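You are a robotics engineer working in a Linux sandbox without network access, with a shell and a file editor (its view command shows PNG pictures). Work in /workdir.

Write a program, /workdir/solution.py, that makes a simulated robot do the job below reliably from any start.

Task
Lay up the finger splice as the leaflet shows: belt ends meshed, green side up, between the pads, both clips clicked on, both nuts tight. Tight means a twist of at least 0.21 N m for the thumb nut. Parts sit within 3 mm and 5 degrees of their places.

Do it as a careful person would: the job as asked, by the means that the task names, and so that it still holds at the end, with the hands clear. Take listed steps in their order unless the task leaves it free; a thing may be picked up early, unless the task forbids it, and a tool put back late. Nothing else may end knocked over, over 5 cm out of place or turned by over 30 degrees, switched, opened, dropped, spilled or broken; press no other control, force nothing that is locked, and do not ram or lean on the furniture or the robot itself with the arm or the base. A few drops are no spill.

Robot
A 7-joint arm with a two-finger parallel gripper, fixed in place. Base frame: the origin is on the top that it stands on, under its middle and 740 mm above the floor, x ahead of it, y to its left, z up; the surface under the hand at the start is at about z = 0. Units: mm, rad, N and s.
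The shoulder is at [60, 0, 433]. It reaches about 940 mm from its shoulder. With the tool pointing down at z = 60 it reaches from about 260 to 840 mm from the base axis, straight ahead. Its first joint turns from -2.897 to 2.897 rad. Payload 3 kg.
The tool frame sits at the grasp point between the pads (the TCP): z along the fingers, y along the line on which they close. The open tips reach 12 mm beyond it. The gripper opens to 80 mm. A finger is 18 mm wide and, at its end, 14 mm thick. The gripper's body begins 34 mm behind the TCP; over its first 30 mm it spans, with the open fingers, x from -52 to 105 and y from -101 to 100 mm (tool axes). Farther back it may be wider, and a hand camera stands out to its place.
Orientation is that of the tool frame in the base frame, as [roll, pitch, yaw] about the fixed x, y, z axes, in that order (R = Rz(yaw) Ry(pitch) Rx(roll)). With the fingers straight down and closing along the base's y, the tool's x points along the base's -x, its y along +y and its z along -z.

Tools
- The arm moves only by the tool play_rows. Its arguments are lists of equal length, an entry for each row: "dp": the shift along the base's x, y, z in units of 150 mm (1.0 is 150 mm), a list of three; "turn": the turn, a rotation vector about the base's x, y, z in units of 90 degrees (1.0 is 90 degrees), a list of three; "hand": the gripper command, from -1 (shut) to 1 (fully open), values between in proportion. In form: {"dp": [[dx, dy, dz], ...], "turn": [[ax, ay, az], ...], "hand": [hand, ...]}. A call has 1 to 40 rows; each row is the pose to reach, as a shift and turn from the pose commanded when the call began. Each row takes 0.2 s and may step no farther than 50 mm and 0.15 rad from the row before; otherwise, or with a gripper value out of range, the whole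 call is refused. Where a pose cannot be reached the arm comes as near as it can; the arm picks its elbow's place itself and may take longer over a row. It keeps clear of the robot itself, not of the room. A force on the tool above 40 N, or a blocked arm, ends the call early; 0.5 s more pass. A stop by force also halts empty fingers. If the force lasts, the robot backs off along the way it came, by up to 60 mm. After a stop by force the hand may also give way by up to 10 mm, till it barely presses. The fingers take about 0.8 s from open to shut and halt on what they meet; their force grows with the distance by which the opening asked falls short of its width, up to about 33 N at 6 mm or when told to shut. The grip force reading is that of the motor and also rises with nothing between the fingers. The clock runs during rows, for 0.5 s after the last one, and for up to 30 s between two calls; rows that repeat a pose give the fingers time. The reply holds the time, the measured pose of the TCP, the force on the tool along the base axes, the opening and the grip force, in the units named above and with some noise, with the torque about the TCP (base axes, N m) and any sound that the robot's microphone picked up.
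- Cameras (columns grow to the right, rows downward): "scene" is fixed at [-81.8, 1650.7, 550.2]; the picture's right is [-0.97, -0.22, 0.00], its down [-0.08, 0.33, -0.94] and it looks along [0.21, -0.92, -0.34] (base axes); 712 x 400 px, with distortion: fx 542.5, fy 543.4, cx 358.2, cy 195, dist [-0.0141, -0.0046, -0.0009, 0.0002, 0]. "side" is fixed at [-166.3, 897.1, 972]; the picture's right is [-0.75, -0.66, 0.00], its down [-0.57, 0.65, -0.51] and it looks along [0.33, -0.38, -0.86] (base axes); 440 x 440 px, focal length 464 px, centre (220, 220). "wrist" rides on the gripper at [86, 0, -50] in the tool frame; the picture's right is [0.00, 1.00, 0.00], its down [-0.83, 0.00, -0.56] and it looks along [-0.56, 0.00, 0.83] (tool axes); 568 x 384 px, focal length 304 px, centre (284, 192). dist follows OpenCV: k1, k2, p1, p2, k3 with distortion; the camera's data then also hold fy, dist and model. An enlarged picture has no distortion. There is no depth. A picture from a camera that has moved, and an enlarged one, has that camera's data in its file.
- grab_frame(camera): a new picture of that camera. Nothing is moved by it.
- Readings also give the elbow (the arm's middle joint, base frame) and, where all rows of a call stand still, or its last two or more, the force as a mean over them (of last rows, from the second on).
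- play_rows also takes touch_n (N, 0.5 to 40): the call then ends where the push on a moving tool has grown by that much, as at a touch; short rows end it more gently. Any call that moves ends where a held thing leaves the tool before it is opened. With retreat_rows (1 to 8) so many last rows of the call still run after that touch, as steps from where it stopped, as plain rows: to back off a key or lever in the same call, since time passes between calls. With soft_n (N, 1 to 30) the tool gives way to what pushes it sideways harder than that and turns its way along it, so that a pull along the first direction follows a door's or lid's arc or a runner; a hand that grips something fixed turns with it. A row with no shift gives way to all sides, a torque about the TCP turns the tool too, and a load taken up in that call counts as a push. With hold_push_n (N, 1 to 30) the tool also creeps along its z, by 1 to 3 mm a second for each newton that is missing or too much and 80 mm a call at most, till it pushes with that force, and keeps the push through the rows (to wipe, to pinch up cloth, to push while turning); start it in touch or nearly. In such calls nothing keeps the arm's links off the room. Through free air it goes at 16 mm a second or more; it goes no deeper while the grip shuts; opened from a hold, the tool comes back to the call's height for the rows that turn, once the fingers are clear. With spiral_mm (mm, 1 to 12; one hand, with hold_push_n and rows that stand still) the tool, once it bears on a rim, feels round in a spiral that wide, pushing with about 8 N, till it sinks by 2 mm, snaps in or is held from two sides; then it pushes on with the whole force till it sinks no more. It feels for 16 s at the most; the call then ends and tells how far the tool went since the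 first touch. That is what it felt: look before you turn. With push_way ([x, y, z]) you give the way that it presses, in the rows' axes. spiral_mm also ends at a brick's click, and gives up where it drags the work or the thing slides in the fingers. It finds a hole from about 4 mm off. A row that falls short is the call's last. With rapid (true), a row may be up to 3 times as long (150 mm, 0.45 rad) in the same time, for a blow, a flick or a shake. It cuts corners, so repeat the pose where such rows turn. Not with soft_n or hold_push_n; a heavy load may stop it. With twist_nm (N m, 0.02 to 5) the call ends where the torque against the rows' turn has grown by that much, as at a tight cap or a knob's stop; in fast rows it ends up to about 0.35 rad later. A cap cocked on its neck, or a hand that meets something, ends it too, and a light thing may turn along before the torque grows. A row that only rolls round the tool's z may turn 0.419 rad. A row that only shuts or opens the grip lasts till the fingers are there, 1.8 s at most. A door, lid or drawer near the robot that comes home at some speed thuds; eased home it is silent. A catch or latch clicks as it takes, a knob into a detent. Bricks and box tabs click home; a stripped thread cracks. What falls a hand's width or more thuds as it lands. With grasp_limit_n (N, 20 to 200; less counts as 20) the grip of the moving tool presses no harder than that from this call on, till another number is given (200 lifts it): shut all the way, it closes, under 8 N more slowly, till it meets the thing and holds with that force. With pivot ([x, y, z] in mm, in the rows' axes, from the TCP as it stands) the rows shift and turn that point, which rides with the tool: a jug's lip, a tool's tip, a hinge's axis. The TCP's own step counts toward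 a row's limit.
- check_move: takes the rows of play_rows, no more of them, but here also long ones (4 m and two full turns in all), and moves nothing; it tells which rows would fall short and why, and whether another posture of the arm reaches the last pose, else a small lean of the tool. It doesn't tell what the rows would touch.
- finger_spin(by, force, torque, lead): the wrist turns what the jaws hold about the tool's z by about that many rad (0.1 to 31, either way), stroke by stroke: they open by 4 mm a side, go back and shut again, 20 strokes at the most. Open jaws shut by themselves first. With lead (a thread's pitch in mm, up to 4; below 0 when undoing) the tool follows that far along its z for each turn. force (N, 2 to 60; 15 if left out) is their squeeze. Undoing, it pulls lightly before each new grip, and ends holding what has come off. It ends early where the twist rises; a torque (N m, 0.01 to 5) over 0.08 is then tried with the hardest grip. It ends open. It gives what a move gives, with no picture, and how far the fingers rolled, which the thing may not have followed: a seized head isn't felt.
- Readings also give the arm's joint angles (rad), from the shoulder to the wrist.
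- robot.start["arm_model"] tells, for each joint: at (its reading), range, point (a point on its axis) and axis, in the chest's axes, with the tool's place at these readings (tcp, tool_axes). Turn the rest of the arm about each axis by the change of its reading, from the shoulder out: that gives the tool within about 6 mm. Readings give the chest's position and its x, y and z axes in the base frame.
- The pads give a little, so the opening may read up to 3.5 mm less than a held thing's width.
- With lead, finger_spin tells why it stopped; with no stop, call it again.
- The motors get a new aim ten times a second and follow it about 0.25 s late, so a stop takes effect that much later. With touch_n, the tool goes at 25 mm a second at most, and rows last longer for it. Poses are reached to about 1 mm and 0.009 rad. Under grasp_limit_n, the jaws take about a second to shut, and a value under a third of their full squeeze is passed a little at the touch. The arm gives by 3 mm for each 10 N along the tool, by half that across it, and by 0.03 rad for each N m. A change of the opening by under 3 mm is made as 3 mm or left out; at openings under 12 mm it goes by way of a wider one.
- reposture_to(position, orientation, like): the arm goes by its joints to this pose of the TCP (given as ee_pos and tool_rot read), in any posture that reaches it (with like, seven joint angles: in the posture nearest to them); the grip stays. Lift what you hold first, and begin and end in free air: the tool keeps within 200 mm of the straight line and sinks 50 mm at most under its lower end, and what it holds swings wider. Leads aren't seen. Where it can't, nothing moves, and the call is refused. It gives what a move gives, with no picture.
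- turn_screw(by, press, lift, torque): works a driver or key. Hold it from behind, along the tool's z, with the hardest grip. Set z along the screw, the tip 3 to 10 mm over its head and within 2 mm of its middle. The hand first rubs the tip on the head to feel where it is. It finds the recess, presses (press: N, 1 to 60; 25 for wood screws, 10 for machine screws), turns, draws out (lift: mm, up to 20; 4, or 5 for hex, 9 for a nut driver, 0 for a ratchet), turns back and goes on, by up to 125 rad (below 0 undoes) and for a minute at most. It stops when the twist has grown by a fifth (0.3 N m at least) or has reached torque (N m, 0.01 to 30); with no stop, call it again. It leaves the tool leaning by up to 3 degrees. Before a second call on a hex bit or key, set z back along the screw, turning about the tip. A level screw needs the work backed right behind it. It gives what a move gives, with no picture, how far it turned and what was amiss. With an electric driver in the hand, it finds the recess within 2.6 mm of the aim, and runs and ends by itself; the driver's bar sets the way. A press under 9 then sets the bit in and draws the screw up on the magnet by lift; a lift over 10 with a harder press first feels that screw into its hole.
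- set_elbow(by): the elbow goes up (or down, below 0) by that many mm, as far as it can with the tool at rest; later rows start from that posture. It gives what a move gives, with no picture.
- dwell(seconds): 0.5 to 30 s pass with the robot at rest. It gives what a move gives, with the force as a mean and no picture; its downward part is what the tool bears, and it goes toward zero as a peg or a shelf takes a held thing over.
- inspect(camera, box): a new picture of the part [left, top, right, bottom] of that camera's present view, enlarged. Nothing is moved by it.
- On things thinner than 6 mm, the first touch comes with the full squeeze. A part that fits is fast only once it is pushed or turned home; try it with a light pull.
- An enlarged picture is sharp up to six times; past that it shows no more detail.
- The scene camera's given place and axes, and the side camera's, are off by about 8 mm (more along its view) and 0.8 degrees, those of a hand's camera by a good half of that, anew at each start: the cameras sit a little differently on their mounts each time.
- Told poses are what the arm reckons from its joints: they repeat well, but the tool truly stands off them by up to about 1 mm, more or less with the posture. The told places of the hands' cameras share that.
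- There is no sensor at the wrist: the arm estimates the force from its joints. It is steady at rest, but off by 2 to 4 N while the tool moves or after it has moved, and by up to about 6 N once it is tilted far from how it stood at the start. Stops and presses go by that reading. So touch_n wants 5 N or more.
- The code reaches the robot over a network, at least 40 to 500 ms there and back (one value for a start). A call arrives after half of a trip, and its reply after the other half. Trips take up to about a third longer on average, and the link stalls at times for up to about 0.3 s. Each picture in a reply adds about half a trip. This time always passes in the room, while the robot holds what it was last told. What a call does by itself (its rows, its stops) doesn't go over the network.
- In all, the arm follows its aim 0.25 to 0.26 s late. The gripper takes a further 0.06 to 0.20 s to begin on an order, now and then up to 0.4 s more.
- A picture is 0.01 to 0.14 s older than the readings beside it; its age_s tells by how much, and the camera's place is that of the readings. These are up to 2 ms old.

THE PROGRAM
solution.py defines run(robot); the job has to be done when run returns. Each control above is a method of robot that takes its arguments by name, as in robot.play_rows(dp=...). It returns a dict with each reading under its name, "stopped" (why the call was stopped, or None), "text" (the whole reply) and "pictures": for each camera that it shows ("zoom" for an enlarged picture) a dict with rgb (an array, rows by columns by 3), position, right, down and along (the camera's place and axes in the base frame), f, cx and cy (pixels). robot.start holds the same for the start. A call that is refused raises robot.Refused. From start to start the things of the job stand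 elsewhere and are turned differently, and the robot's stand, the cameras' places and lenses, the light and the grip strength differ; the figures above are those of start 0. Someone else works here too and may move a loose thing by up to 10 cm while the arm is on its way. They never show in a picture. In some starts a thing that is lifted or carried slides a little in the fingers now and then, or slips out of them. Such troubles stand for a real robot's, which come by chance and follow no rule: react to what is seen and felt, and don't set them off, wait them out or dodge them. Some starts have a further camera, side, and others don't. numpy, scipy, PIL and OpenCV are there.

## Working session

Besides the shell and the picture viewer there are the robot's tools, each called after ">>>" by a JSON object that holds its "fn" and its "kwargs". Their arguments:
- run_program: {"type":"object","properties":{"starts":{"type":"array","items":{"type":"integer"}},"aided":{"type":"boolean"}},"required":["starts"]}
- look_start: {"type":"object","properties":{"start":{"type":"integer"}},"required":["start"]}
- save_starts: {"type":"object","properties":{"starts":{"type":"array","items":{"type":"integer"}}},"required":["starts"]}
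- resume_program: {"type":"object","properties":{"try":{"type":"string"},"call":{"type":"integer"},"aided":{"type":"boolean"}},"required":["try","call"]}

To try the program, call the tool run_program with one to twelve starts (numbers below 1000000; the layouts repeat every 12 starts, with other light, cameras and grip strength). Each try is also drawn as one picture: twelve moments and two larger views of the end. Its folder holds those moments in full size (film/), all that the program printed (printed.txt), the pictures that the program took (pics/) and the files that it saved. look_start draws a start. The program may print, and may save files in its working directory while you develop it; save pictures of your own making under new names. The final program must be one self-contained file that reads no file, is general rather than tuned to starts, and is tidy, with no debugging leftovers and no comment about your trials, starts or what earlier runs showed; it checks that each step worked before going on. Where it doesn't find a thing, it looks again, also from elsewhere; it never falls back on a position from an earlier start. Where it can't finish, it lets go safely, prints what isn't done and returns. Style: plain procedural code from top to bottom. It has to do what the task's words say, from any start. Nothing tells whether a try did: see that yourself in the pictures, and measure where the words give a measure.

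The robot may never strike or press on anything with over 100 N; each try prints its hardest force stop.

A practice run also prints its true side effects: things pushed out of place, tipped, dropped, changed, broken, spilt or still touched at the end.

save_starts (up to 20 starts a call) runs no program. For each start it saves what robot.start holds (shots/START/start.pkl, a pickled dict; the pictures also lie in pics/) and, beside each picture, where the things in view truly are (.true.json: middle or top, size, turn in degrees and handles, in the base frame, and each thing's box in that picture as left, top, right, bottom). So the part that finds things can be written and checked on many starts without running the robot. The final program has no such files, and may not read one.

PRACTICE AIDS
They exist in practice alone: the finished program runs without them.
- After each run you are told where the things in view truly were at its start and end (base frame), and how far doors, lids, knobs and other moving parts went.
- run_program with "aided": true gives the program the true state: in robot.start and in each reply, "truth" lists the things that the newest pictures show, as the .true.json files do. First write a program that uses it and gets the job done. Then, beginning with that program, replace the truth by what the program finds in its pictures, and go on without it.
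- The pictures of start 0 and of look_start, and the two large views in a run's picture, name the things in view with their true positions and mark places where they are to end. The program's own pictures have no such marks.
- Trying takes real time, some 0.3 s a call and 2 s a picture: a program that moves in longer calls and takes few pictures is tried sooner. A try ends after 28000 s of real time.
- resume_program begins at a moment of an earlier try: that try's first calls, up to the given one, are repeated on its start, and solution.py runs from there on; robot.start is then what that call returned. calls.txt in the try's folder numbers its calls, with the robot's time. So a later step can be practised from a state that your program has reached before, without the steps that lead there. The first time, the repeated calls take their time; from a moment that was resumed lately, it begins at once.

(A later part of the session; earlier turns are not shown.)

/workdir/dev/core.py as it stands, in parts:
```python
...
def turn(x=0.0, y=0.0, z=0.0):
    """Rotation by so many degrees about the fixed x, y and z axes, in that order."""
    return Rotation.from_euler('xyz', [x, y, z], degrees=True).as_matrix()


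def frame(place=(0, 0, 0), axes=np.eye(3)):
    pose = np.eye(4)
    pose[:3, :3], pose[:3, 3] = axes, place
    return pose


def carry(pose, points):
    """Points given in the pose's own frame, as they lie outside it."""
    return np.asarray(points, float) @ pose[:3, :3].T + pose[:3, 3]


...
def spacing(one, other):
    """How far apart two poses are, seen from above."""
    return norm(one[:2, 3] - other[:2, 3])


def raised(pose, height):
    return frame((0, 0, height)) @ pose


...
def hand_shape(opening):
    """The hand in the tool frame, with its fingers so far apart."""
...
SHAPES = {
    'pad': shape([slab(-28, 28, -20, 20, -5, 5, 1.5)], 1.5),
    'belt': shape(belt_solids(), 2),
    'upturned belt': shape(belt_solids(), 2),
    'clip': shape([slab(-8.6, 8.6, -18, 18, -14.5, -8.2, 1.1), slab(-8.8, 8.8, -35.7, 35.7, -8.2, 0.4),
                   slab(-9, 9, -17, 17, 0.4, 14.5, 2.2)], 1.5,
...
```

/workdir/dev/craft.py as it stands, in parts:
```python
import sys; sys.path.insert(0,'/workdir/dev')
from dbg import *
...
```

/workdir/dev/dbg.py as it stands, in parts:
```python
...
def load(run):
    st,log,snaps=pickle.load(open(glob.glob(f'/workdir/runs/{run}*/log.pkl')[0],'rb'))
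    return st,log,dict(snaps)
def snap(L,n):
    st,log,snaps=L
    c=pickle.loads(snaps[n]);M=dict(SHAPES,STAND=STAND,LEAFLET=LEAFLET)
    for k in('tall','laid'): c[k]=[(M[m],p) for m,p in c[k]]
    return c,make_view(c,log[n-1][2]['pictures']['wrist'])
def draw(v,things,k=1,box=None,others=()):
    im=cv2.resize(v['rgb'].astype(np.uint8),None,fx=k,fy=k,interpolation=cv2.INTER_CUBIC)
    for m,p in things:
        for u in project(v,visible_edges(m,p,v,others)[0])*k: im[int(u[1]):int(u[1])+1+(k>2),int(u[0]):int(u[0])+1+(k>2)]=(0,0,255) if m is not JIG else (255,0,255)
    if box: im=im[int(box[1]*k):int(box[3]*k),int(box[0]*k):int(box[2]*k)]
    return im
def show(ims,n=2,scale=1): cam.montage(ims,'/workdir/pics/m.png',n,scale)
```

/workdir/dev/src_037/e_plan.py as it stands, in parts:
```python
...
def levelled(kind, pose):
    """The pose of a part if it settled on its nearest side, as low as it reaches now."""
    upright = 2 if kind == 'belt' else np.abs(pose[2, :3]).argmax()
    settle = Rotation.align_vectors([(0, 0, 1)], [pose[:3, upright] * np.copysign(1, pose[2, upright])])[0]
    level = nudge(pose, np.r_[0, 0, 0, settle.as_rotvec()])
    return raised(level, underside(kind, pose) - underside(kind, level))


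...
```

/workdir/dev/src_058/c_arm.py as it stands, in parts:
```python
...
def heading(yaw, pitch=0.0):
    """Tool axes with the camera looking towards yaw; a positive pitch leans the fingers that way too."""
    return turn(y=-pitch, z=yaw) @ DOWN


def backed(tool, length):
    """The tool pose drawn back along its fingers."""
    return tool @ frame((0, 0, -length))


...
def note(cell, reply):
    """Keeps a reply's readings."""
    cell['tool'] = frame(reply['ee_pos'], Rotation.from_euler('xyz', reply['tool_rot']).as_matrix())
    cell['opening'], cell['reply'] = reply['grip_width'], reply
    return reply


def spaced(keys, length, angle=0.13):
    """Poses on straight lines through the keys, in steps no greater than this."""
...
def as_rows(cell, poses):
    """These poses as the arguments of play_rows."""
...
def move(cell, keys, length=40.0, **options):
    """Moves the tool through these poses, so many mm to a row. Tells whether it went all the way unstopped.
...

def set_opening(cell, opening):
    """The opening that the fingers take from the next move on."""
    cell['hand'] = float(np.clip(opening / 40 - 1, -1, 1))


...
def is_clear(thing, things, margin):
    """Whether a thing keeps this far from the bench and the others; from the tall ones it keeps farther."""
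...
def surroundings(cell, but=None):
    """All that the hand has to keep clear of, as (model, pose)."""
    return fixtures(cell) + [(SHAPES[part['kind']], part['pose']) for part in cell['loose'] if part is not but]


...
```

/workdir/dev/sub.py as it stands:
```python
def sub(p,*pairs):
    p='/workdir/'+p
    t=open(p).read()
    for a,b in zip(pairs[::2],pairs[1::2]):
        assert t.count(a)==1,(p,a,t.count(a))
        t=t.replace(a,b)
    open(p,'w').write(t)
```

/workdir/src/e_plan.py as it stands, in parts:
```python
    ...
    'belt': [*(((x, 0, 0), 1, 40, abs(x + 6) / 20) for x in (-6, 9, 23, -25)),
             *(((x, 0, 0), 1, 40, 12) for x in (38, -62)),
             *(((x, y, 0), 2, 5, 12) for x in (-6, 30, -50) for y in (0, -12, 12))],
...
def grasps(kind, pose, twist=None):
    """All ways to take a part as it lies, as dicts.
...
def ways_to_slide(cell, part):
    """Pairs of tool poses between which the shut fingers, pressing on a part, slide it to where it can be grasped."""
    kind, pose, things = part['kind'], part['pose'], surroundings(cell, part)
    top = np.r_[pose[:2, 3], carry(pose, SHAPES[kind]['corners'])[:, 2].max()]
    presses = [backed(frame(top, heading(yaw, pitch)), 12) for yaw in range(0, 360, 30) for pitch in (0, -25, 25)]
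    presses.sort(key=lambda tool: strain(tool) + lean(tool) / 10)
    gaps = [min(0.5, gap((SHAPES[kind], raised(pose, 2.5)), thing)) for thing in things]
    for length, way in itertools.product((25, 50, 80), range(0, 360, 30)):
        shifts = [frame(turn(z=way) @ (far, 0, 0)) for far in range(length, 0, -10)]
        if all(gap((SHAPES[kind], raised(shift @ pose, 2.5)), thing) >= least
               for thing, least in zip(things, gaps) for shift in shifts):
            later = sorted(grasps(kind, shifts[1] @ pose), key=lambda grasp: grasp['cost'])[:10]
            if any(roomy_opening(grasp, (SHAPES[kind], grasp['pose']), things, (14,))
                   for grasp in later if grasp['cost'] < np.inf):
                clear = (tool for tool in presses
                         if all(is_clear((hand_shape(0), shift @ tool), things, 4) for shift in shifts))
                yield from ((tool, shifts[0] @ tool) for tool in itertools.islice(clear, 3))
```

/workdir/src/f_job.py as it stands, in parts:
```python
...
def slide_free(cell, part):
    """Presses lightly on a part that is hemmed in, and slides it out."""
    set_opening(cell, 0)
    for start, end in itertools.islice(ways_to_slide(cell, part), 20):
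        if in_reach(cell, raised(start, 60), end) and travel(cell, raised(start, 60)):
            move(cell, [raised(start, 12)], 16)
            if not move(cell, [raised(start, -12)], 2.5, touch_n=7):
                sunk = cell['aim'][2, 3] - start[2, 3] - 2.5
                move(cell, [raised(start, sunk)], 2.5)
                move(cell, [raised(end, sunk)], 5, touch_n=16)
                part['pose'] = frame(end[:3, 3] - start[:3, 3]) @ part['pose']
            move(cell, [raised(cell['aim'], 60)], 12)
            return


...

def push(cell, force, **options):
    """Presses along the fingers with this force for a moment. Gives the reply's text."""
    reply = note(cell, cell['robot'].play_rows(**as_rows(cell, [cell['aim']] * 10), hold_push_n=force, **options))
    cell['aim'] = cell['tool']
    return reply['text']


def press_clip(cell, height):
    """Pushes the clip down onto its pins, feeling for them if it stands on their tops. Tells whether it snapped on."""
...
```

```bash
cd /workdir; cp -r src dev/src_068; cat > /tmp/e1.py <<'E'
import sys; sys.path.insert(0,'/workdir/dev')
from sub import sub
sub('src/e_plan.py',
'''    """Pairs of tool poses between which the shut fingers, pressing on a part, slide it to where it can be grasped."""
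    kind, pose, things = part['kind'], part['pose'], surroundings(cell, part)
    top = np.r_[pose[:2, 3], carry(pose, SHAPES[kind]['corners'])[:, 2].max()]
    presses = [backed(frame(top, heading(yaw, pitch)), 12) for yaw in range(0, 360, 30) for pitch in (0, -25, 25)]
''',
'''    """Pairs of tool poses between which the shut fingers, pressing on a part, slide it to where it can be grasped.

    A part that leans on something comes to lie flat on the way, and the fingers sink with it.
    """
    kind, pose, things = part['kind'], part['pose'], surroundings(cell, part)
    flat = levelled(kind, pose)
    top, flat_top = (carry(lying, SHAPES[kind]['corners'])[:, 2].max() for lying in (pose, flat))
    presses = [backed(frame((*pose[:2, 3], top), heading(yaw, pitch)), 12)
               for yaw in range(0, 360, 30) for pitch in (0, -25, 25)]
''',
'''grasps(kind, shifts[1] @ pose)''','''grasps(kind, shifts[1] @ flat)''',
'''                clear = (tool for tool in presses
                         if all(is_clear((hand_shape(0), shift @ tool), things, 4) for shift in shifts))
''',
'''                path = shifts + [raised(shifts[0], flat_top - top)]
                clear = (tool for tool in presses
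                         if all(is_clear((hand_shape(0), shift @ tool), things, 4) for shift in path))
''')
sub('src/f_job.py',
'''                sunk = cell['aim'][2, 3] - start[2, 3] - 2.5
                move(cell, [raised(start, sunk)], 2.5)
                move(cell, [raised(end, sunk)], 5, touch_n=16)
''',
'''                push(cell, 10, raised(end, cell['aim'][2, 3] - start[2, 3]), touch_n=20)
''',
'''def push(cell, force, **options):
    """Presses along the fingers with this force for a moment. Gives the reply's text."""
    reply = note(cell, cell['robot'].play_rows(**as_rows(cell, [cell['aim']] * 10), hold_push_n=force, **options))
    cell['aim'] = cell['tool']
    return reply['text']


''','')
sub('src/c_arm.py',
'''def set_opening(cell, opening):''',
'''def push(cell, force, goal=None, **options):
    """Presses along the fingers with this force for a moment, and then on the way to a goal. Gives the reply's text."""
    poses = [cell['aim']] * 10 + ([] if goal is None else spaced([cell['aim'], goal], 3))
    reply = note(cell, cell['robot'].play_rows(**as_rows(cell, poses), hold_push_n=force, **options))
    cell['aim'] = cell['tool']
    return reply['text']


def set_opening(cell, opening):''')
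E
python3 /tmp/e1.py; python3 dev/craft.py 066_start1307 73 belt 632 -248 40 0 0 -89.7
```

```text
(no output)
```

>>> {"fn": "resume_program", "kwargs": {"try": "066_start1307", "call": 73}}

```text
start 1307: the program ran to its end; ended at 513 s after 86 calls; force stops 3, the hardest at 40 N; side effects: none; picture: runs/069_start1307/film.png
truly, at the start (base frame, mm): fingered belt end middle [758.0, -187.0, 17.0], turned 177.0 degrees; silicone pad middle [219.0, -228.0, 5.0], turned 107.0 degrees; fingered belt end middle [754.0, -261.0, 17.0], turned 177.0 degrees; silicone pad middle [64.0, -331.0, 5.0], turned 171.0 degrees; pressure plate middle [271.0, -24.0, 6.0], turned -109.0 degrees; hold-down clip middle [674.0, -435.0, 14.0], turned 167.0 degrees; thumb nut middle [233.0, -297.0, 9.0], turned 177.0 degrees; hold-down clip middle [767.0, -414.0, 9.0], turned 30.0 degrees; thumb nut middle [5.0, -230.0, 9.0], turned -7.0 degrees
truly, at the end (base frame, mm): fingered belt end middle [384.0, -230.0, 29.0], turned 0.0 degrees; silicone pad middle [450.0, -230.0, 21.0], turned -180.0 degrees; fingered belt end middle [516.0, -230.0, 29.0], turned -180.0 degrees; silicone pad middle [64.0, -331.0, 5.0], turned 171.0 degrees; pressure plate middle [271.0, -24.0, 6.0], turned -109.0 degrees; hold-down clip middle [674.0, -435.0, 14.0], turned 167.0 degrees; thumb nut middle [233.0, -297.0, 9.0], turned 177.0 degrees; hold-down clip middle [767.0, -414.0, 9.0], turned 30.0 degrees; thumb nut middle [5.0, -230.0, 9.0], turned -7.0 degrees; leaflet middle [378.0, -494.0, 133.0], turned -170.0 degrees; belt rest middle [765.0, -225.0, 7.0], turned 177.0 degrees
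The belt slipped out of the fingers; looking for it.
The splice is laid up.
```

```bash
cd /workdir; cut -c1-250 runs/069*/trace.txt | head -40
```

```text
[0 0s] STEP 2 belt
[1 0s] choose_grasp belt polar [621.06 -22.93  46.     0.     0.   -66.77] w 40 open 45 cost 0.0 final True 
[3 151s] look_again True [ 629.2 -248.9    2.5][ -0.    0.  -89.4] 
[3 151s] choose_grasp belt None (32.7s)
[7 189s] find_near belt near [ 629.18 -248.91    2.45] -> [ 631.8 -248.5   13.2][-36.7   0.7 -89.5] in jig [182.  -19.6  13.3][-36.7   0.8 -89.7] off [346.35  28.19] (8.3s)
[7 189s] choose_grasp belt None (28.5s)
[11 226s]   ! play_rows stopped in row 10: TOUCH [-0.7, 0.1, 1.8]
[12 231s]   ! play_rows stopped in row 23: TOUCH [-3.0, -0.1, 0.9]
[13 233s] slide_free [ 681.8 -248.5   13.2][-36.7   0.7 -89.5] tool [ 662.9 -249.3   76.5][-179.9    0.  -180. ] 
[17 238s] find_near belt near [ 681.82 -248.52   13.19] -> [ 651.2 -249.7    2.1][ -0.    0.  -91.3] in jig [201.4 -20.8   2.2][  0.    0.1 -91.5] off [370.37  26.37] (8.6s)
[17 238s] choose_grasp belt None (30.6s)
[21 275s]   ! play_rows stopped in row 8: TOUCH [-2.9, -0.3, 0.5]
[22 278s]   ! play_rows stopped in row 13: the force on the tool passed its limit at 40 N (the readings are from after the stop); the commanded pose is now the measured one [-2.7, -1.4, 3.9]
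[23 280s] slide_free [ 701.2 -249.7    2.1][ -0.    0.  -91.3] tool [ 653.5 -250.3   76.7][180.   -0.1 179.8] 
[27 285s] find_near belt near [ 701.24 -249.67    2.08] -> [ 652.  -250.4    3.6][ -0.   -0.  -91.4] in jig [202.1 -21.6   3.7][  0.    0.1 -91.6] off [371.11  24.85] (8.5s)
[27 285s] choose_grasp belt None (32.3s)
[31 321s]   ! play_rows stopped in row 8: TOUCH [-3.1, -1.6, 3.0]
[32 324s]   ! play_rows stopped in row 13: the force on the tool passed its limit at 40 N (the readings are from after the stop); the commanded pose is now the measured one [-1.6, -1.1, 0.6]
[33 327s] slide_free [ 702.  -250.4    3.6][ -0.   -0.  -91.4] tool [ 652.7 -251.    77.2][-179.8   -0.1 -180. ] 
[37 331s] find_near belt near [ 701.96 -250.45    3.6 ] -> [ 652.9 -250.     1.5][ -0.    0.  -91.3] in jig [203.1 -21.2   1.6][  0.    0.1 -91.5] off [372.04  26.95] (8.8s)
[37 331s] choose_grasp belt None (33.3s)
[41 368s]   ! play_rows stopped in row 7: TOUCH [-1.5, -1.3, 4.4]
[42 371s]   ! play_rows stopped in row 13: the force on the tool passed its limit at 40 N (the readings are from after the stop); the commanded pose is now the measured one [-3.6, 0.9, 2.3]
[43 373s] slide_free [ 677.9 -250.     1.5][ -0.    0.  -91.3] tool [ 655.1 -250.9   76.8][-180.    -0.1  179.9] 
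[47 378s] find_near belt near [ 677.94 -250.02    1.48] -> [ 653.9 -249.8    1.9][ -0.    0.  -91.4] in jig [204.1 -21.    2. ][  0.    0.1 -91.6] off [373.11  26.53] (8.8s)
[47 378s] choose_grasp belt None (34.1s)
[51 415s]   ! play_rows stopped in row 7: TOUCH [-1.5, 0.2, 0.5]
[52 418s]   ! play_rows stopped in row 13: TOUCH [-2.7, 1.1, 2.3]
[53 420s] slide_free [ 678.9 -249.8    1.9][ -0.    0.  -91.4] tool [ 655.1 -250.6   76.5][-180.     0.1  179.9] 
[57 424s] find_near belt near [ 678.93 -249.8     1.91] -> [ 656.3 -249.8    1.6][  0.    0.  -91.4] in jig [206.5 -21.    1.7][  0.    0.1 -91.6] off [375.55  26.87] (9.1s)
[58 424s] choose_grasp belt polar [661.24 -25.8   13.2   -0.     0.   -35.65] w 40 open 80 cost 19.0 final False (22.3s)
[60 458s] look_again True [ 656.3 -249.8    2.1][ -0.    0.  -91.5] 
[63 465s] grip True opening 48.0 held [34.8 15.9 13.1][ 179.8    0.1 -151.2] 
[64 467s]   ! play_rows stopped in row 7: the held thing left the tool; the commanded pose is now the measured one [-1.5, -1.2, 0.7]
[68 472s] find_near belt near [ 654.8 -287.8   71.4] -> [ 663.3 -256.4    2.4][ -0.    0.  -80.6] in jig [213.4 -27.6   2.5][  0.    0.1 -80.8] off [367.08  26.04] (8.4s)
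[69 472s] choose_grasp belt polar [660.37 -23.68  13.21   0.01   0.01 -56.93] w 40 open 45 cost 0.8 final True 
[71 485s] look_again True [ 663.2 -256.4    2.6][ -0.    0.  -80.6] 
[74 491s] grip True opening 38.8 held [ 8.9 -0.  10.9][179.7  -0.  179.9] 
[76 493s] check_hold True [ 9.4  0.2 10.9][ 179.7   -0.1 -179.9] sup 1.00 
[80 501s] check_hold True [ 9.5  0.2 10.9][ 179.7   -0.1 -179.9] sup 0.90 
```

```bash
cd /workdir; cat > /tmp/t3.py <<'E'
import sys; sys.path.insert(0,'/workdir/dev')
from dbg import *
st,log,_=load('069_start1307')
for i in list(range(9,13))+list(range(19,23))+list(range(49,53)):
    n,kw,r=log[i]
    print(i+1,n,{k:(v if k not in('dp','turn','hand') else (len(v),np.round(np.array(v[-1])*150,1))) for k,v in kw.items() if k not in ('turn','hand')})
    print('   ',' | '.join(l for l in r['text'].split('\n') if not l.startswith(('chest','elbow','joint','grip_','grasp_')))[:600])
E
python3 /tmp/t3.py
```

```text
10 play_rows {'dp': (5, array([  0.1,  -0.1, -48.1]))}
    time: 223.2 | ee_pos: [631.5, -248.6, 52.2] | tool_rot: [3.141, -0.002, -3.141] | ft_force: [-0.2, -2.4, 1.7] | ft_torque: [0.33, 0.04, 0.19]
11 play_rows {'dp': (11, array([  0.1,   0. , -24. ])), 'touch_n': 7}
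    time: 226.0 | ee_pos: [632.3, -248.6, 34.2] | tool_rot: [3.141, -0.002, -3.141] | ft_force: [-0.7, 0.1, 1.8] | ft_torque: [0.06, 0.09, 0.17] | stopped in row 10: the force on the tool changed by as much as was asked; the commanded pose now lies on the row's line, as far along as the tool got
12 play_rows {'dp': (27, array([50.,  0.,  0.])), 'hold_push_n': 10, 'touch_n': 20}
    time: 231.1 | ee_pos: [662.8, -249.2, 16.9] | tool_rot: [3.141, 0.0, -3.141] | ft_force: [-3.0, -0.1, 0.9] | ft_torque: [0.21, -0.12, 0.0] | stopped in row 23: the force on the tool changed by as much as was asked; the commanded pose now lies on the row's line, as far along as the tool got
13 play_rows {'dp': (7, array([ 0.,  0., 60.]))}
    time: 233.1 | ee_pos: [662.9, -249.3, 76.5] | tool_rot: [-3.14, 0.0, -3.141] | ft_force: [-0.2, -1.4, 0.0] | ft_torque: [0.17, -0.02, -0.16]
20 play_rows {'dp': (5, array([  0.1,   0.1, -48.1]))}
    time: 272.6 | ee_pos: [651.2, -249.8, 28.6] | tool_rot: [3.14, -0.002, 3.138] | ft_force: [-2.9, -1.0, 1.6] | ft_torque: [0.08, -0.22, 0.04]
21 play_rows {'dp': (11, array([  0.,   0., -24.])), 'touch_n': 7}
    time: 274.9 | ee_pos: [652.1, -250.4, 17.0] | tool_rot: [3.14, -0.002, 3.138] | ft_force: [-2.9, -0.3, 0.5] | ft_torque: [-0.02, -0.19, 0.06] | stopped in row 8: the force on the tool changed by as much as was asked; the commanded pose now lies on the row's line, as far along as the tool got
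22 play_rows {'dp': (27, array([50.,  0.,  0.])), 'hold_push_n': 10, 'touch_n': 20}
    time: 278.0 | ee_pos: [654.2, -251.0, 17.0] | tool_rot: [3.14, -0.003, 3.138] | ft_force: [-2.7, -1.4, 3.9] | ft_torque: [-0.08, -0.18, 0.06] | stops so far: 1, the hardest at 40 N | stopped in row 13: the force on the tool passed its limit at 40 N (the readings are from after the stop); the commanded pose is now the measured one
23 play_rows {'dp': (6, array([ 0.,  0., 60.]))}
    time: 279.9 | ee_pos: [653.5, -250.3, 76.7] | tool_rot: [-3.142, -0.002, 3.138] | ft_force: [-0.2, -2.2, 0.1] | ft_torque: [0.32, 0.01, -0.19] | stops so far: 1, the hardest at 40 N
50 play_rows {'dp': (5, array([ -0.1,   0.1, -48.1]))}
    time: 412.5 | ee_pos: [654.0, -249.9, 28.0] | tool_rot: [-3.141, 0.0, 3.14] | ft_force: [-1.5, -0.4, 1.5] | ft_torque: [0.18, -0.03, 0.11] | stops so far: 3, the hardest at 40 N
51 play_rows {'dp': (11, array([ -0. ,   0. , -23.9])), 'touch_n': 7}
    time: 414.6 | ee_pos: [654.4, -250.5, 16.7] | tool_rot: [-3.141, 0.0, 3.14] | ft_force: [-1.5, 0.2, 0.5] | ft_torque: [-0.03, -0.08, 0.13] | stops so far: 3, the hardest at 40 N | stopped in row 7: the force on the tool changed by as much as was asked; the commanded pose now lies on the row's line, as far along as the tool got
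52 play_rows {'dp': (19, array([25.,  0.,  0.])), 'hold_push_n': 10, 'touch_n': 20}
    time: 417.7 | ee_pos: [654.9, -250.6, 16.7] | tool_rot: [-3.141, 0.0, 3.14] | ft_force: [-2.7, 1.1, 2.3] | ft_torque: [0.01, -0.05, 0.01] | stops so far: 3, the hardest at 40 N | stopped in row 13: the force on the tool changed by as much as was asked; the commanded pose now lies on the row's line, as far along as the tool got
53 play_rows {'dp': (6, array([ 0.,  0., 60.]))}
    time: 419.6 | ee_pos: [655.1, -250.6, 76.5] | tool_rot: [-3.141, 0.001, 3.14] | ft_force: [-2.2, -2.5, -0.8] | ft_torque: [0.27, -0.26, -0.15] | stops so far: 3, the hardest at 40 N
```

```bash
cd /workdir; cp dev/core.py solution.py; cat >> solution.py <<'E'


def run(robot):
    cell = dict(robot=robot, hand=-1.0, held=None, loose=[], laid=[], tall=[])
    note(cell, robot.start); cell['aim'] = cell['tool']
    start = frame((652, -250, 17), heading(0))
    move(cell, [raised(start, 60)]); move(cell, [raised(start, 12)], 16)
    for depth in (-0.3, 0.2, 0.7, 1.3):
        move(cell, [raised(start, 6)], 2.5)
        f0 = np.array(robot.dwell(seconds=1)['ft_force'])
        move(cell, [raised(start, -depth)], 1.5)
        r = robot.dwell(seconds=1)
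        print('depth', depth, r['ee_pos'], np.round(np.array(r['ft_force']) - f0, 1))
        for k in range(1, 4):
            ok = move(cell, [frame((4 * k, 0, 0)) @ raised(start, -depth)], 2, touch_n=25)
            r = robot.dwell(seconds=0.5)
            print('   ', ok, r['ee_pos'], np.round(np.array(r['ft_force']) - f0, 1))
            if not ok: break
        move(cell, [raised(cell['aim'], 8)], 2.5)
    move(cell, [raised(start, 80)])
E
```

```text
(no output)
```

>>> {"fn": "resume_program", "kwargs": {"try": "069_start1307", "call": 86}}

```text
start 1307: the program ran to its end; ended at 303 s after 47 calls; force stops 0; side effects: none; picture: runs/070_start1307/film.png
truly, at the start (base frame, mm): fingered belt end middle [758.0, -187.0, 17.0], turned 177.0 degrees; silicone pad middle [219.0, -228.0, 5.0], turned 107.0 degrees; fingered belt end middle [754.0, -261.0, 17.0], turned 177.0 degrees; silicone pad middle [64.0, -331.0, 5.0], turned 171.0 degrees; pressure plate middle [271.0, -24.0, 6.0], turned -109.0 degrees; hold-down clip middle [674.0, -435.0, 14.0], turned 167.0 degrees; thumb nut middle [233.0, -297.0, 9.0], turned 177.0 degrees; hold-down clip middle [767.0, -414.0, 9.0], turned 30.0 degrees; thumb nut middle [5.0, -230.0, 9.0], turned -7.0 degrees
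truly, at the end (base frame, mm): fingered belt end middle [665.0, -250.0, 3.0], turned -92.0 degrees; silicone pad middle [450.0, -230.0, 21.0], turned -180.0 degrees; fingered belt end middle [516.0, -230.0, 29.0], turned -180.0 degrees; silicone pad middle [64.0, -331.0, 5.0], turned 171.0 degrees; pressure plate middle [271.0, -24.0, 6.0], turned -109.0 degrees; hold-down clip middle [674.0, -435.0, 14.0], turned 167.0 degrees; thumb nut middle [233.0, -297.0, 9.0], turned 177.0 degrees; hold-down clip middle [767.0, -414.0, 9.0], turned 30.0 degrees; thumb nut middle [5.0, -230.0, 9.0], turned -7.0 degrees; belt rest middle [765.0, -225.0, 7.0], turned 177.0 degrees; leaflet middle [378.0, -494.0, 133.0], turned -170.0 degrees
depth -0.3 [651.8, -250.4, 17.4] [-1.3  0.   0.4]
    True [655.9, -250.1, 17.3] [-2.8 -0.4 -0.9]
    True [659.6, -249.8, 17.2] [-2.6 -2.2 -0.5]
    True [663.4, -249.6, 17.2] [-3.9 -0.9  0.3]
depth 0.2 [652.2, -249.7, 16.9] [ 1.9 -1.7  2.6]
    True [655.6, -250.4, 17.0] [-0.3 -1.1  1.4]
    True [660.3, -250.0, 17.0] [-1.2 -2.  -0.3]
    True [663.7, -250.1, 17.0] [-0.2 -1.6 -0.4]
depth 0.7 [651.8, -249.8, 17.0] [-2.3 -0.2  2.9]
    True [655.6, -250.6, 16.9] [-4.6  1.   3.1]
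    True [660.0, -250.5, 16.9] [-5.1  0.3  3.7]
    True [663.4, -249.9, 16.8] [-4.6 -1.5  3.4]
depth 1.3 [652.6, -250.3, 16.8] [-2.5  1.1  4.4]
    True [655.3, -250.8, 16.9] [-3.8 -0.3  5.9]
    True [659.0, -250.4, 17.0] [-6.2 -1.1  6.9]
    True [663.3, -250.2, 17.0] [-8.6 -1.4  9.1]
```

```bash
cd /workdir; sed -n '70,100p' runs/069_start1307/calls.txt; wc -l runs/069_start1307/calls.txt
```

```text
70 143.5 s play_rows
71 143.7 s grab_frame
72 146.3 s play_rows
73 146.4 s grab_frame
74 147.1 s check_move
75 151.2 s play_rows
76 151.3 s grab_frame
77 186.1 s play_rows
78 186.2 s grab_frame
79 188.8 s play_rows
80 189.0 s grab_frame
81 219.2 s check_move
82 221.6 s play_rows
83 223.2 s play_rows
84 226.0 s play_rows
85 231.1 s play_rows
86 233.1 s play_rows
87 235.3 s play_rows
88 235.4 s grab_frame
89 238.1 s play_rows
90 238.2 s grab_frame
91 268.5 s check_move
92 271.0 s play_rows
93 272.6 s play_rows
94 274.9 s play_rows
95 278.0 s play_rows
96 279.9 s play_rows
97 282.0 s play_rows
98 282.1 s grab_frame
99 284.8 s play_rows
100 284.9 s grab_frame
159 runs/069_start1307/calls.txt
```

```bash
cd /workdir; cp dev/src_068/c_arm.py dev/src_068/f_job.py src/; cat > /tmp/e2.py <<'E'
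import sys; sys.path.insert(0,'/workdir/dev')
from sub import sub
sub('src/e_plan.py',
'''                path = shifts + [raised(shifts[0], flat_top - top)]
''',
'''                path = [raised(shifts[0], flat_top - top)] + shifts
''',
'''(tool, shifts[0] @ tool)''','''(tool, path[0] @ tool)''',
'''for x in (38, -62)),''','''for x in (38, -62)),''')
sub('src/f_job.py',
'''    """Presses lightly on a part that is hemmed in, and slides it out."""''',
'''    """Slides a part that is hemmed in out in short strokes, touching it anew for each; a firm press would jam it."""''',
'''            if not move(cell, [raised(start, -12)], 2.5, touch_n=7):
                sunk = cell['aim'][2, 3] - start[2, 3] - 2.5
                move(cell, [raised(start, sunk)], 2.5)
                move(cell, [raised(end, sunk)], 5, touch_n=16)
                part['pose'] = frame(end[:3, 3] - start[:3, 3]) @ part['pose']
''',
'''            strokes = round(spacing(start, end) / 13)
            stroke = frame((end - start)[:3, 3] * (1, 1, 0) / strokes)
            for _ in range(strokes):
                if move(cell, [raised(cell['aim'], end[2, 3] - 10 - cell['aim'][2, 3])], 2.5, touch_n=7):
                    break
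                move(cell, [raised(cell['aim'], -1.3)])
                move(cell, [stroke @ cell['aim']], 3, touch_n=16)
                move(cell, [raised(cell['aim'], 5)])
                part['pose'] = stroke @ part['pose']
''')
E
python3 /tmp/e2.py; python3 dev/craft.py 066_start1307 73 belt 632 -248 40 0 0 -89.7
```

```text
(no output)
```

>>> {"fn": "resume_program", "kwargs": {"try": "066_start1307", "call": 73}}

```text
start 1307: the program ran to its end; ended at 840 s after 246 calls; force stops 3, the hardest at 40 N; side effects: none; picture: runs/071_start1307/film.png
truly, at the start (base frame, mm): fingered belt end middle [758.0, -187.0, 17.0], turned 177.0 degrees; silicone pad middle [219.0, -228.0, 5.0], turned 107.0 degrees; fingered belt end middle [754.0, -261.0, 17.0], turned 177.0 degrees; silicone pad middle [64.0, -331.0, 5.0], turned 171.0 degrees; pressure plate middle [271.0, -24.0, 6.0], turned -109.0 degrees; hold-down clip middle [674.0, -435.0, 14.0], turned 167.0 degrees; thumb nut middle [233.0, -297.0, 9.0], turned 177.0 degrees; hold-down clip middle [767.0, -414.0, 9.0], turned 30.0 degrees; thumb nut middle [5.0, -230.0, 9.0], turned -7.0 degrees
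truly, at the end (base frame, mm): fingered belt end middle [678.0, -250.0, 3.0], turned -91.0 degrees; silicone pad middle [450.0, -230.0, 21.0], turned -180.0 degrees; fingered belt end middle [516.0, -230.0, 29.0], turned -180.0 degrees; silicone pad middle [64.0, -331.0, 5.0], turned 171.0 degrees; pressure plate middle [271.0, -24.0, 6.0], turned -109.0 degrees; hold-down clip middle [674.0, -435.0, 14.0], turned 167.0 degrees; thumb nut middle [233.0, -297.0, 9.0], turned 177.0 degrees; hold-down clip middle [767.0, -414.0, 9.0], turned 30.0 degrees; thumb nut middle [5.0, -230.0, 9.0], turned -7.0 degrees; belt rest middle [771.0, -227.0, 7.0], turned 176.0 degrees
Stopped: the belt would not go in. Not done:
```

```bash
cd /workdir; cut -c1-250 runs/071*/trace.txt | head -50
```

```text
[0 0s] STEP 2 belt
[1 0s] choose_grasp belt polar [621.06 -22.93  46.     0.     0.   -66.77] w 40 open 45 cost 0.0 final True 
[3 151s] look_again True [ 629.3 -249.     2.5][ -0.    0.  -89.7] 
[3 151s] choose_grasp belt None (29.1s)
[7 188s] find_near belt near [ 629.35 -248.96    2.46] -> [ 632.2 -248.5   12.4][-36.5   0.6 -89.5] in jig [182.4 -19.6  12.5][-36.5   0.7 -89.7] off [346.71  28.82] (7.0s)
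[7 188s] choose_grasp belt None (22.1s)
[11 226s]   ! play_rows stopped in row 11: TOUCH [-1.1, 0.2, 2.6]
[15 232s]   ! play_rows stopped in row 7: TOUCH [1.2, -0.9, 0.8]
[19 238s]   ! play_rows stopped in row 7: TOUCH [-1.4, -0.8, 2.6]
[23 244s]   ! play_rows stopped in row 8: TOUCH [-2.7, -2.1, 0.4]
[25 246s]   ! play_rows stopped in row 4: TOUCH [-2.1, -1.8, 5.0]
[27 249s] slide_free [ 682.2 -248.5   12.4][-36.5   0.6 -89.5] tool [ 672.7 -248.3   75.4][ 180.    -0.3 -179.8] 
[31 254s] find_near belt near [ 682.19 -248.5    12.41] -> [ 638.  -249.    10.9][-28.7   0.2 -89.8] in jig [188.2 -20.2  11. ][-28.7   0.3 -90. ] off [354.09  27.52] (6.3s)
[31 254s] choose_grasp belt None (22.9s)
[35 291s]   ! play_rows stopped in row 9: TOUCH [-2.6, -1.1, 2.2]
[39 297s]   ! play_rows stopped in row 6: TOUCH [0.0, -1.2, 1.9]
[43 303s]   ! play_rows stopped in row 7: TOUCH [-0.2, -1.3, 1.9]
[47 309s]   ! play_rows stopped in row 6: TOUCH [-1.4, -1.2, 3.1]
[49 312s]   ! play_rows stopped in row 4: the force on the tool passed its limit at 40 N (the readings are from after the stop); the commanded pose is now the measured one [-0.9, -1.0, 0.8]
[51 314s] slide_free [ 688.  -249.    10.9][-28.7   0.2 -89.8] tool [ 680.4 -250.1   77.3][180.    0.1 179.9] 
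[55 319s] find_near belt near [ 687.99 -249.04   10.92] -> [ 639.5 -249.6    9.4][-26.7   0.4 -89.8] in jig [189.7 -20.7   9.4][-26.7   0.4 -90. ] off [355.75  28.55] (8.4s)
[55 319s] choose_grasp belt None (24.6s)
[59 356s]   ! play_rows stopped in row 9: TOUCH [-2.5, -1.8, 2.8]
[63 362s]   ! play_rows stopped in row 6: TOUCH [-1.2, -2.1, 1.2]
[67 368s]   ! play_rows stopped in row 6: TOUCH [-0.4, -0.6, 1.8]
[71 374s]   ! play_rows stopped in row 6: TOUCH [-1.6, -1.3, 1.4]
[73 376s]   ! play_rows stopped in row 3: the force on the tool passed its limit at 40 N (the readings are from after the stop); the commanded pose is now the measured one [-1.5, 0.1, 3.5]
[75 379s] slide_free [ 689.5 -249.6    9.4][-26.7   0.4 -89.8] tool [ 679.6 -250.7   77. ][-180.    0. -180.] 
[79 384s] find_near belt near [ 689.49 -249.57    9.35] -> [ 640.8 -249.4   10.3][-25.9  -0.2 -89.9] in jig [191.  -20.5  10.4][-25.9  -0.1 -90.1] off [357.2   27.31] (6.3s)
[79 384s] choose_grasp belt None (22.5s)
[83 421s]   ! play_rows stopped in row 8: TOUCH [-0.7, 1.3, 1.4]
[87 427s]   ! play_rows stopped in row 7: TOUCH [-2.4, 1.3, 2.5]
[91 433s]   ! play_rows stopped in row 6: TOUCH [-3.1, -1.2, 1.9]
[95 439s]   ! play_rows stopped in row 6: TOUCH [-2.6, -0.3, 0.0]
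[99 444s] slide_free [ 690.8 -249.4   10.3][-25.9  -0.2 -89.9] tool [ 691.  -249.3   75.7][-179.9   -0.1  179.9] 
[103 450s] find_near belt near [ 690.79 -249.37   10.28] -> [ 642.6 -248.8   10.5][-24.7  -0.2 -89.9] in jig [192.8 -19.9  10.6][-24.7  -0.1 -90.1] off [359.2   26.76] (7.5s)
[103 450s] choose_grasp belt None (25.6s)
[107 487s]   ! play_rows stopped in row 10: TOUCH [-2.6, 0.8, -1.2]
[111 492s]   ! play_rows stopped in row 6: TOUCH [-0.1, -1.0, 2.5]
[115 498s]   ! play_rows stopped in row 6: TOUCH [-2.1, -1.0, 2.2]
[119 504s]   ! play_rows stopped in row 6: TOUCH [-0.9, -0.6, 2.6]
[121 507s]   ! play_rows stopped in row 5: the force on the tool passed its limit at 40 N (the readings are from after the stop); the commanded pose is now the measured one [-1.9, -0.4, 1.2]
[123 510s] slide_free [ 692.6 -248.8   10.5][-24.7  -0.2 -89.9] tool [ 688.5 -249.2   77. ][180.    0.  179.9] 
[127 515s] find_near belt near [ 692.58 -248.75   10.52] -> [ 649.7 -249.7    2.4][ -0.    0.  -90.1] in jig [199.9 -20.8   2.5][  0.    0.1 -90.3] off [367.33  25.99] (8.3s)
[127 515s] choose_grasp belt None (31.0s)
[131 552s]   ! play_rows stopped in row 8: TOUCH [-3.3, -2.1, 2.7]
[135 557s]   ! play_rows stopped in row 5: TOUCH [-2.3, -0.4, 2.3]
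[139 563s]   ! play_rows stopped in row 4: TOUCH [-3.5, 0.6, 0.5]
[143 568s]   ! play_rows stopped in row 4: TOUCH [-3.6, 0.1, 0.7]
[147 574s] slide_free [ 699.7 -249.7    2.4][ -0.    0.  -90.1] tool [ 699.4 -249.8   80.5][-179.8   -0.2  180. ] 
```

```bash
cd /workdir; cut -c1-220 runs/071*/trace.txt | tail -n +51 | grep -v "TOUCH"; sed -n '/^def spot_anyhow/,/^def [a-z_]*(/p' src/b_vision.py | head -50
```

```text
[151 579s] find_near belt near [ 699.74 -249.66    2.45] -> [ 678.6 -249.6    0.6][  0.    0.  -91.2] in jig [228.8 -20.9   0.7][  0.    0.1 -91.4] off [397.49  27.84] (8.7s)
[152 579s] choose_grasp belt polar [664.95 -21.49  13.21   0.01  -0.   -69.74] w 40 open 62 cost 0.0 final True 
[154 593s] look_again True [ 678.1 -249.6    2.2][  0.    0.  -91.3] 
[157 599s] grip False opening 62.0 held  
[161 606s] find_near belt near [ 678.11 -249.64    2.16] -> [ 678.3 -249.5    1.7][  0.    0.  -91.3] in jig [228.5 -20.7   1.8][  0.    0.1 -91.5] off [397.3   26.75] (7.9s)
[162 606s] choose_grasp belt polar [664.64 -21.49  13.21   0.01  -0.   110.21] w 40 open 62 cost 0.0 final True 
[164 620s] look_again True [ 678.1 -249.4    2.4][  0.   -0.  -91.3] 
[167 626s] grip False opening 62.0 held  
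[171 634s] find_near belt near [ 678.13 -249.45    2.42] -> [ 678.1 -249.5    2. ][  0.    0.  -91.3] in jig [228.3 -20.8   2.1][  0.    0.1 -91.5] off [397.05  26.48] (9.1s)
[172 634s] choose_grasp belt polar [664.32 -21.47  13.95  -4.68  -1.73 -69.8 ] w 40 open 62 cost 0.4 final True 
[174 648s] look_again True [ 678.2 -249.6    2.1][  0.    0.  -91.3] 
[177 654s] grip False opening 62.0 held  
[181 661s] find_near belt near [ 678.17 -249.63    2.08] -> [ 678.4 -249.6    0.8][  0.    0.  -91.3] in jig [228.6 -20.8   0.9][  0.    0.1 -91.5] off [397.39  27.63] (8.0s)
[182 661s] choose_grasp belt polar [664.92 -21.52  13.96   4.7    1.73 -69.75] w 40 open 62 cost 0.4 final True 
[184 674s] look_again True [ 678.1 -249.6    2. ][  0.    0.  -91.3] 
[187 680s] grip False opening 62.0 held  
[191 687s] find_near belt near [ 678.14 -249.6     2.  ] -> [ 678.2 -249.5    1.6][  0.    0.  -91.2] in jig [228.4 -20.7   1.7][  0.    0.1 -91.4] off [397.12  26.89] (8.4s)
[192 687s] choose_grasp belt polar [664.7  -21.52  13.94   4.69   1.73 110.32] w 40 open 62 cost 0.4 final True 
[194 702s] look_again True [ 678.  -249.4    2.3][  0.   -0.  -91.3] 
[197 708s] grip False opening 61.7 held  
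[201 716s] find_near belt near [ 678.04 -249.4     2.35] -> [ 678.3 -249.6    1.5][  0.    0.  -91.2] in jig [228.5 -20.9   1.6][  0.    0.1 -91.4] off [397.22  26.94] (7.9s)
[202 716s] choose_grasp belt polar [664.55 -21.47  13.95  -4.69  -1.73 110.23] w 40 open 62 cost 0.4 final True 
[204 730s] look_again True [ 678.2 -249.5    2.1][  0.   -0.  -91.3] 
[207 736s] grip False opening 62.0 held  
[211 744s] find_near belt near [ 678.2  -249.5     2.13] -> [ 678.1 -249.6    1.5][  0.    0.  -91.2] in jig [228.3 -20.9   1.6][  0.    0.1 -91.4] off [396.97  26.99] (6.7s)
[212 744s] choose_grasp belt polar [669.84 -22.71  13.21   0.01  -0.   -68.5 ] w 40 open 62 cost 0.8 final True 
[214 756s] look_again True [ 678.2 -249.8    1.5][  0.    0.  -91.3] 
[217 762s] grip False opening 62.0 held  
[221 769s] find_near belt near [ 678.22 -249.76    1.5 ] -> [ 678.1 -249.3    2.2][  4.1  -0.4 -91.3] in jig [228.3 -20.6   2.3][  4.1  -0.3 -91.5] off [397.26  28.22] (7.8s)
[222 769s] choose_grasp belt polar [674.22 -23.88  16.64  10.45  -0.05 -67.08] w 40 open 45 cost 2.3 final True 
[224 782s] look_again True [ 678.2 -249.4    2.3][  0.   -0.  -91.3] 
[225 782s] choose_grasp belt polar [669.81 -22.69  13.22  -0.01  -0.01 111.38] w 40 open 62 cost 0.8 final True 
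[228 790s] look_again True [ 678.2 -249.4    2.2][  0.   -0.  -91.2] 
[231 796s] grip False opening 62.0 held  
[235 804s] find_near belt near [ 678.18 -249.4     2.24] -> [ 677.9 -249.6    2. ][  0.   -0.  -91.3] in jig [228.1 -20.8   2.1][  0.    0.1 -91.4] off [396.82  26.49] (7.5s)
[236 804s] choose_grasp belt polar [664.   -21.45  14.58  -9.39  -3.46 -69.82] w 40 open 62 cost 0.8 final True 
[238 817s] look_again True [ 678.1 -249.4    1.7][  0.   -0.  -91.3] 
[241 823s] grip False opening 62.0 held  
[245 830s] find_near belt near [ 678.08 -249.35    1.73] -> [ 678.2 -249.6    1.8][  0.    0.  -91.2] in jig [228.4 -20.8   1.9][  0.    0.1 -91.4] off [397.13  26.62] (7.7s)
def spot_anyhow(cell, views, kind, guesses):
    """The pose of one more part of this kind than is known, however it lies and on the jig too; or None."""
    scene = dict(cell, laid=cell['laid'] + [(SHAPES[part['kind']], part['pose']) for part in cell['loose']])
    frees = [open_pixels(scene, view, kind) for view in views]
    guesses = guesses + [pose for view in views for _, pose in spot_parts(scene, view, kind)]
    if kind == 'plate':
        guesses += [pose for view, free in zip(views, frees) for pose in plate_guesses(view, free, range(12, 90, 12))]
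        guesses.sort(key=lambda pose: -fit(SHAPES[kind], pose, views, (8, 8, 8, 0.2, 0.2, 0.2), (8, 5, 3))[1])
        guesses = [pose @ frame(axes=turn(y=roll)) for pose in guesses[:8] for roll in (0, -20, 20)]
    else:
        guesses += tumbled_guesses(scene, views, kind)
    best, best_quality = None, 1.05
    for pose in guesses:
        pose, support = fit_anyhow(kind, pose, views, fixtures(scene))
        likenesses = [likeness(scene, view, kind, pose, free) for view, free in zip(views, frees)]
        agreement, in_sight = np.mean(likenesses, axis=0)
        borne_out = support > (0.62 if kind == 'plate' else 0.45) and in_sight > 0.3
        if support + agreement > best_quality and borne_out and is_possible(cell, kind, pose):
            best, best_quality = pose, support + agreement
    return best


def distinct(kind, found):
```

```bash
cd /workdir; grep -A4 "^\[15[2-7] " runs/071*/trace.txt | cut -c1-200 | head -8; cat > /tmp/t1.py <<'E'
import sys; sys.path.insert(0,'/workdir/dev')
from dbg import *
L=load('071_start1307')
ims=[]
for n in (149,154):
    c,v=snap(L,n)
    P=frame((678,-249.5,2.5),turn(0,0,-91.3))
    ims.append(draw(v,[(SHAPES['belt'],P)],1.4))
show(ims[:4],2)
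for i in (154,155,156): print(L[1][i][2]['ee_pos'],L[1][i][2]['stopped'])
E
python3 /tmp/t1.py; grep -n -i "rest" src/b_vision.py | head; python3 - <<'E'
import json,glob
for f in sorted(glob.glob('/workdir/shots/1307/**/*.true.json',recursive=True))[:3]:
    d=json.load(open(f))
    for t in (d if isinstance(d,list) else d.get('things',d)):
        if 'rest' in str(t): print(t)
E
```

```text
[152 579s] choose_grasp belt polar [664.95 -21.49  13.21   0.01  -0.   -69.74] w 40 open 62 cost 0.0 final True 
[154 593s] look_again True [ 678.1 -249.6    2.2][  0.    0.  -91.3] 
[156 597s]   ! play_rows stopped in row 6: TOUCH [-3.0, -1.5, 0.3]
[157 599s] grip False opening 62.0 held  
[161 606s] find_near belt near [ 678.11 -249.64    2.16] -> [ 678.3 -249.5    1.7][  0.    0.  -91.3] in jig [228.5 -20.7   1.8][  0.    0.1 -91.5] off [397.3   26.75] (7.9s)
[162 606s] choose_grasp belt polar [664.64 -21.49  13.21   0.01  -0.   110.21] w 40 open 62 cost 0.0 final True 
[164 620s] look_again True [ 678.1 -249.4    2.4][  0.   -0.  -91.3] 
[166 624s]   ! play_rows stopped in row 6: TOUCH [-1.9, -1.8, 1.5]
[678.3, -243.6, 37.0] None
[679.4, -243.5, 25.7] stopped in row 6: the force on the tool changed by as much as was asked; the commanded pose now lies on the row's line, as far along as the tool got
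[678.6, -243.2, 95.1] None
237:    """The pose of a part if it settled on its nearest side, as low as it reaches now."""
354:            errors += [map_coordinates(outside, pixels.T[::-1] - 0.5, output=float, order=1, mode='nearest'),
390:    """Whether a part could rest so: not sunk into the bench or the jig, and not in mid air."""
```

View /workdir/pics/m.png

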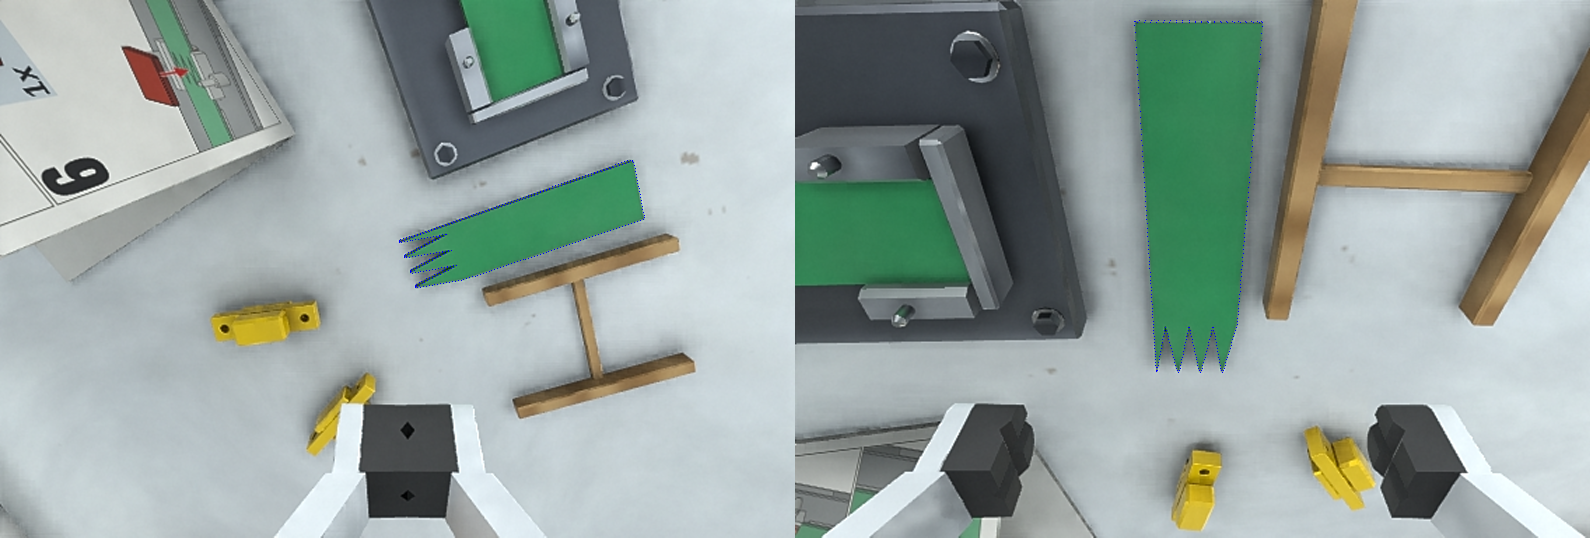

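```bash
cd /workdir; ls shots | wc -l; ls shots/1307 shots/1307/pics; python3 - <<'E'
import json,glob,numpy as np
np.set_printoptions(precision=1,suppress=True)
seen=0
for s in range(1200,1260):
    T={}
    for f in sorted(glob.glob(f'/workdir/shots/{s}/**/*.true.json',recursive=True)):
        d=json.load(open(f))
        L=d if isinstance(d,list) else d.get('things',d)
        for t in L:
            if s==1200 and seen<1 and ('rest' in str(t) or 'belt' in str(t)): print(t)
            T[(t.get('name'),tuple(t.get('middle',())))]=t
    seen+=1
    r=[t for k,t in T.items() if 'rest' in k[0]]; b=[t for k,t in T.items() if 'belt end' in k[0]]
    if r and s<1230:
        r=r[0]; a=np.radians(r['turn']) if 'turn' in r else 0
        print(s,r.get('size'),[ (np.array([[np.cos(a),np.sin(a)],[-np.sin(a),np.cos(a)]])@(np.array(t['middle'])-r['middle'])[:2], t.get('turn',0)-r.get('turn',0)) for t in b])
E
```

```text
172
shots/1307:
start.pklls: cannot access 'shots/1307/pics': No such file or directory
```

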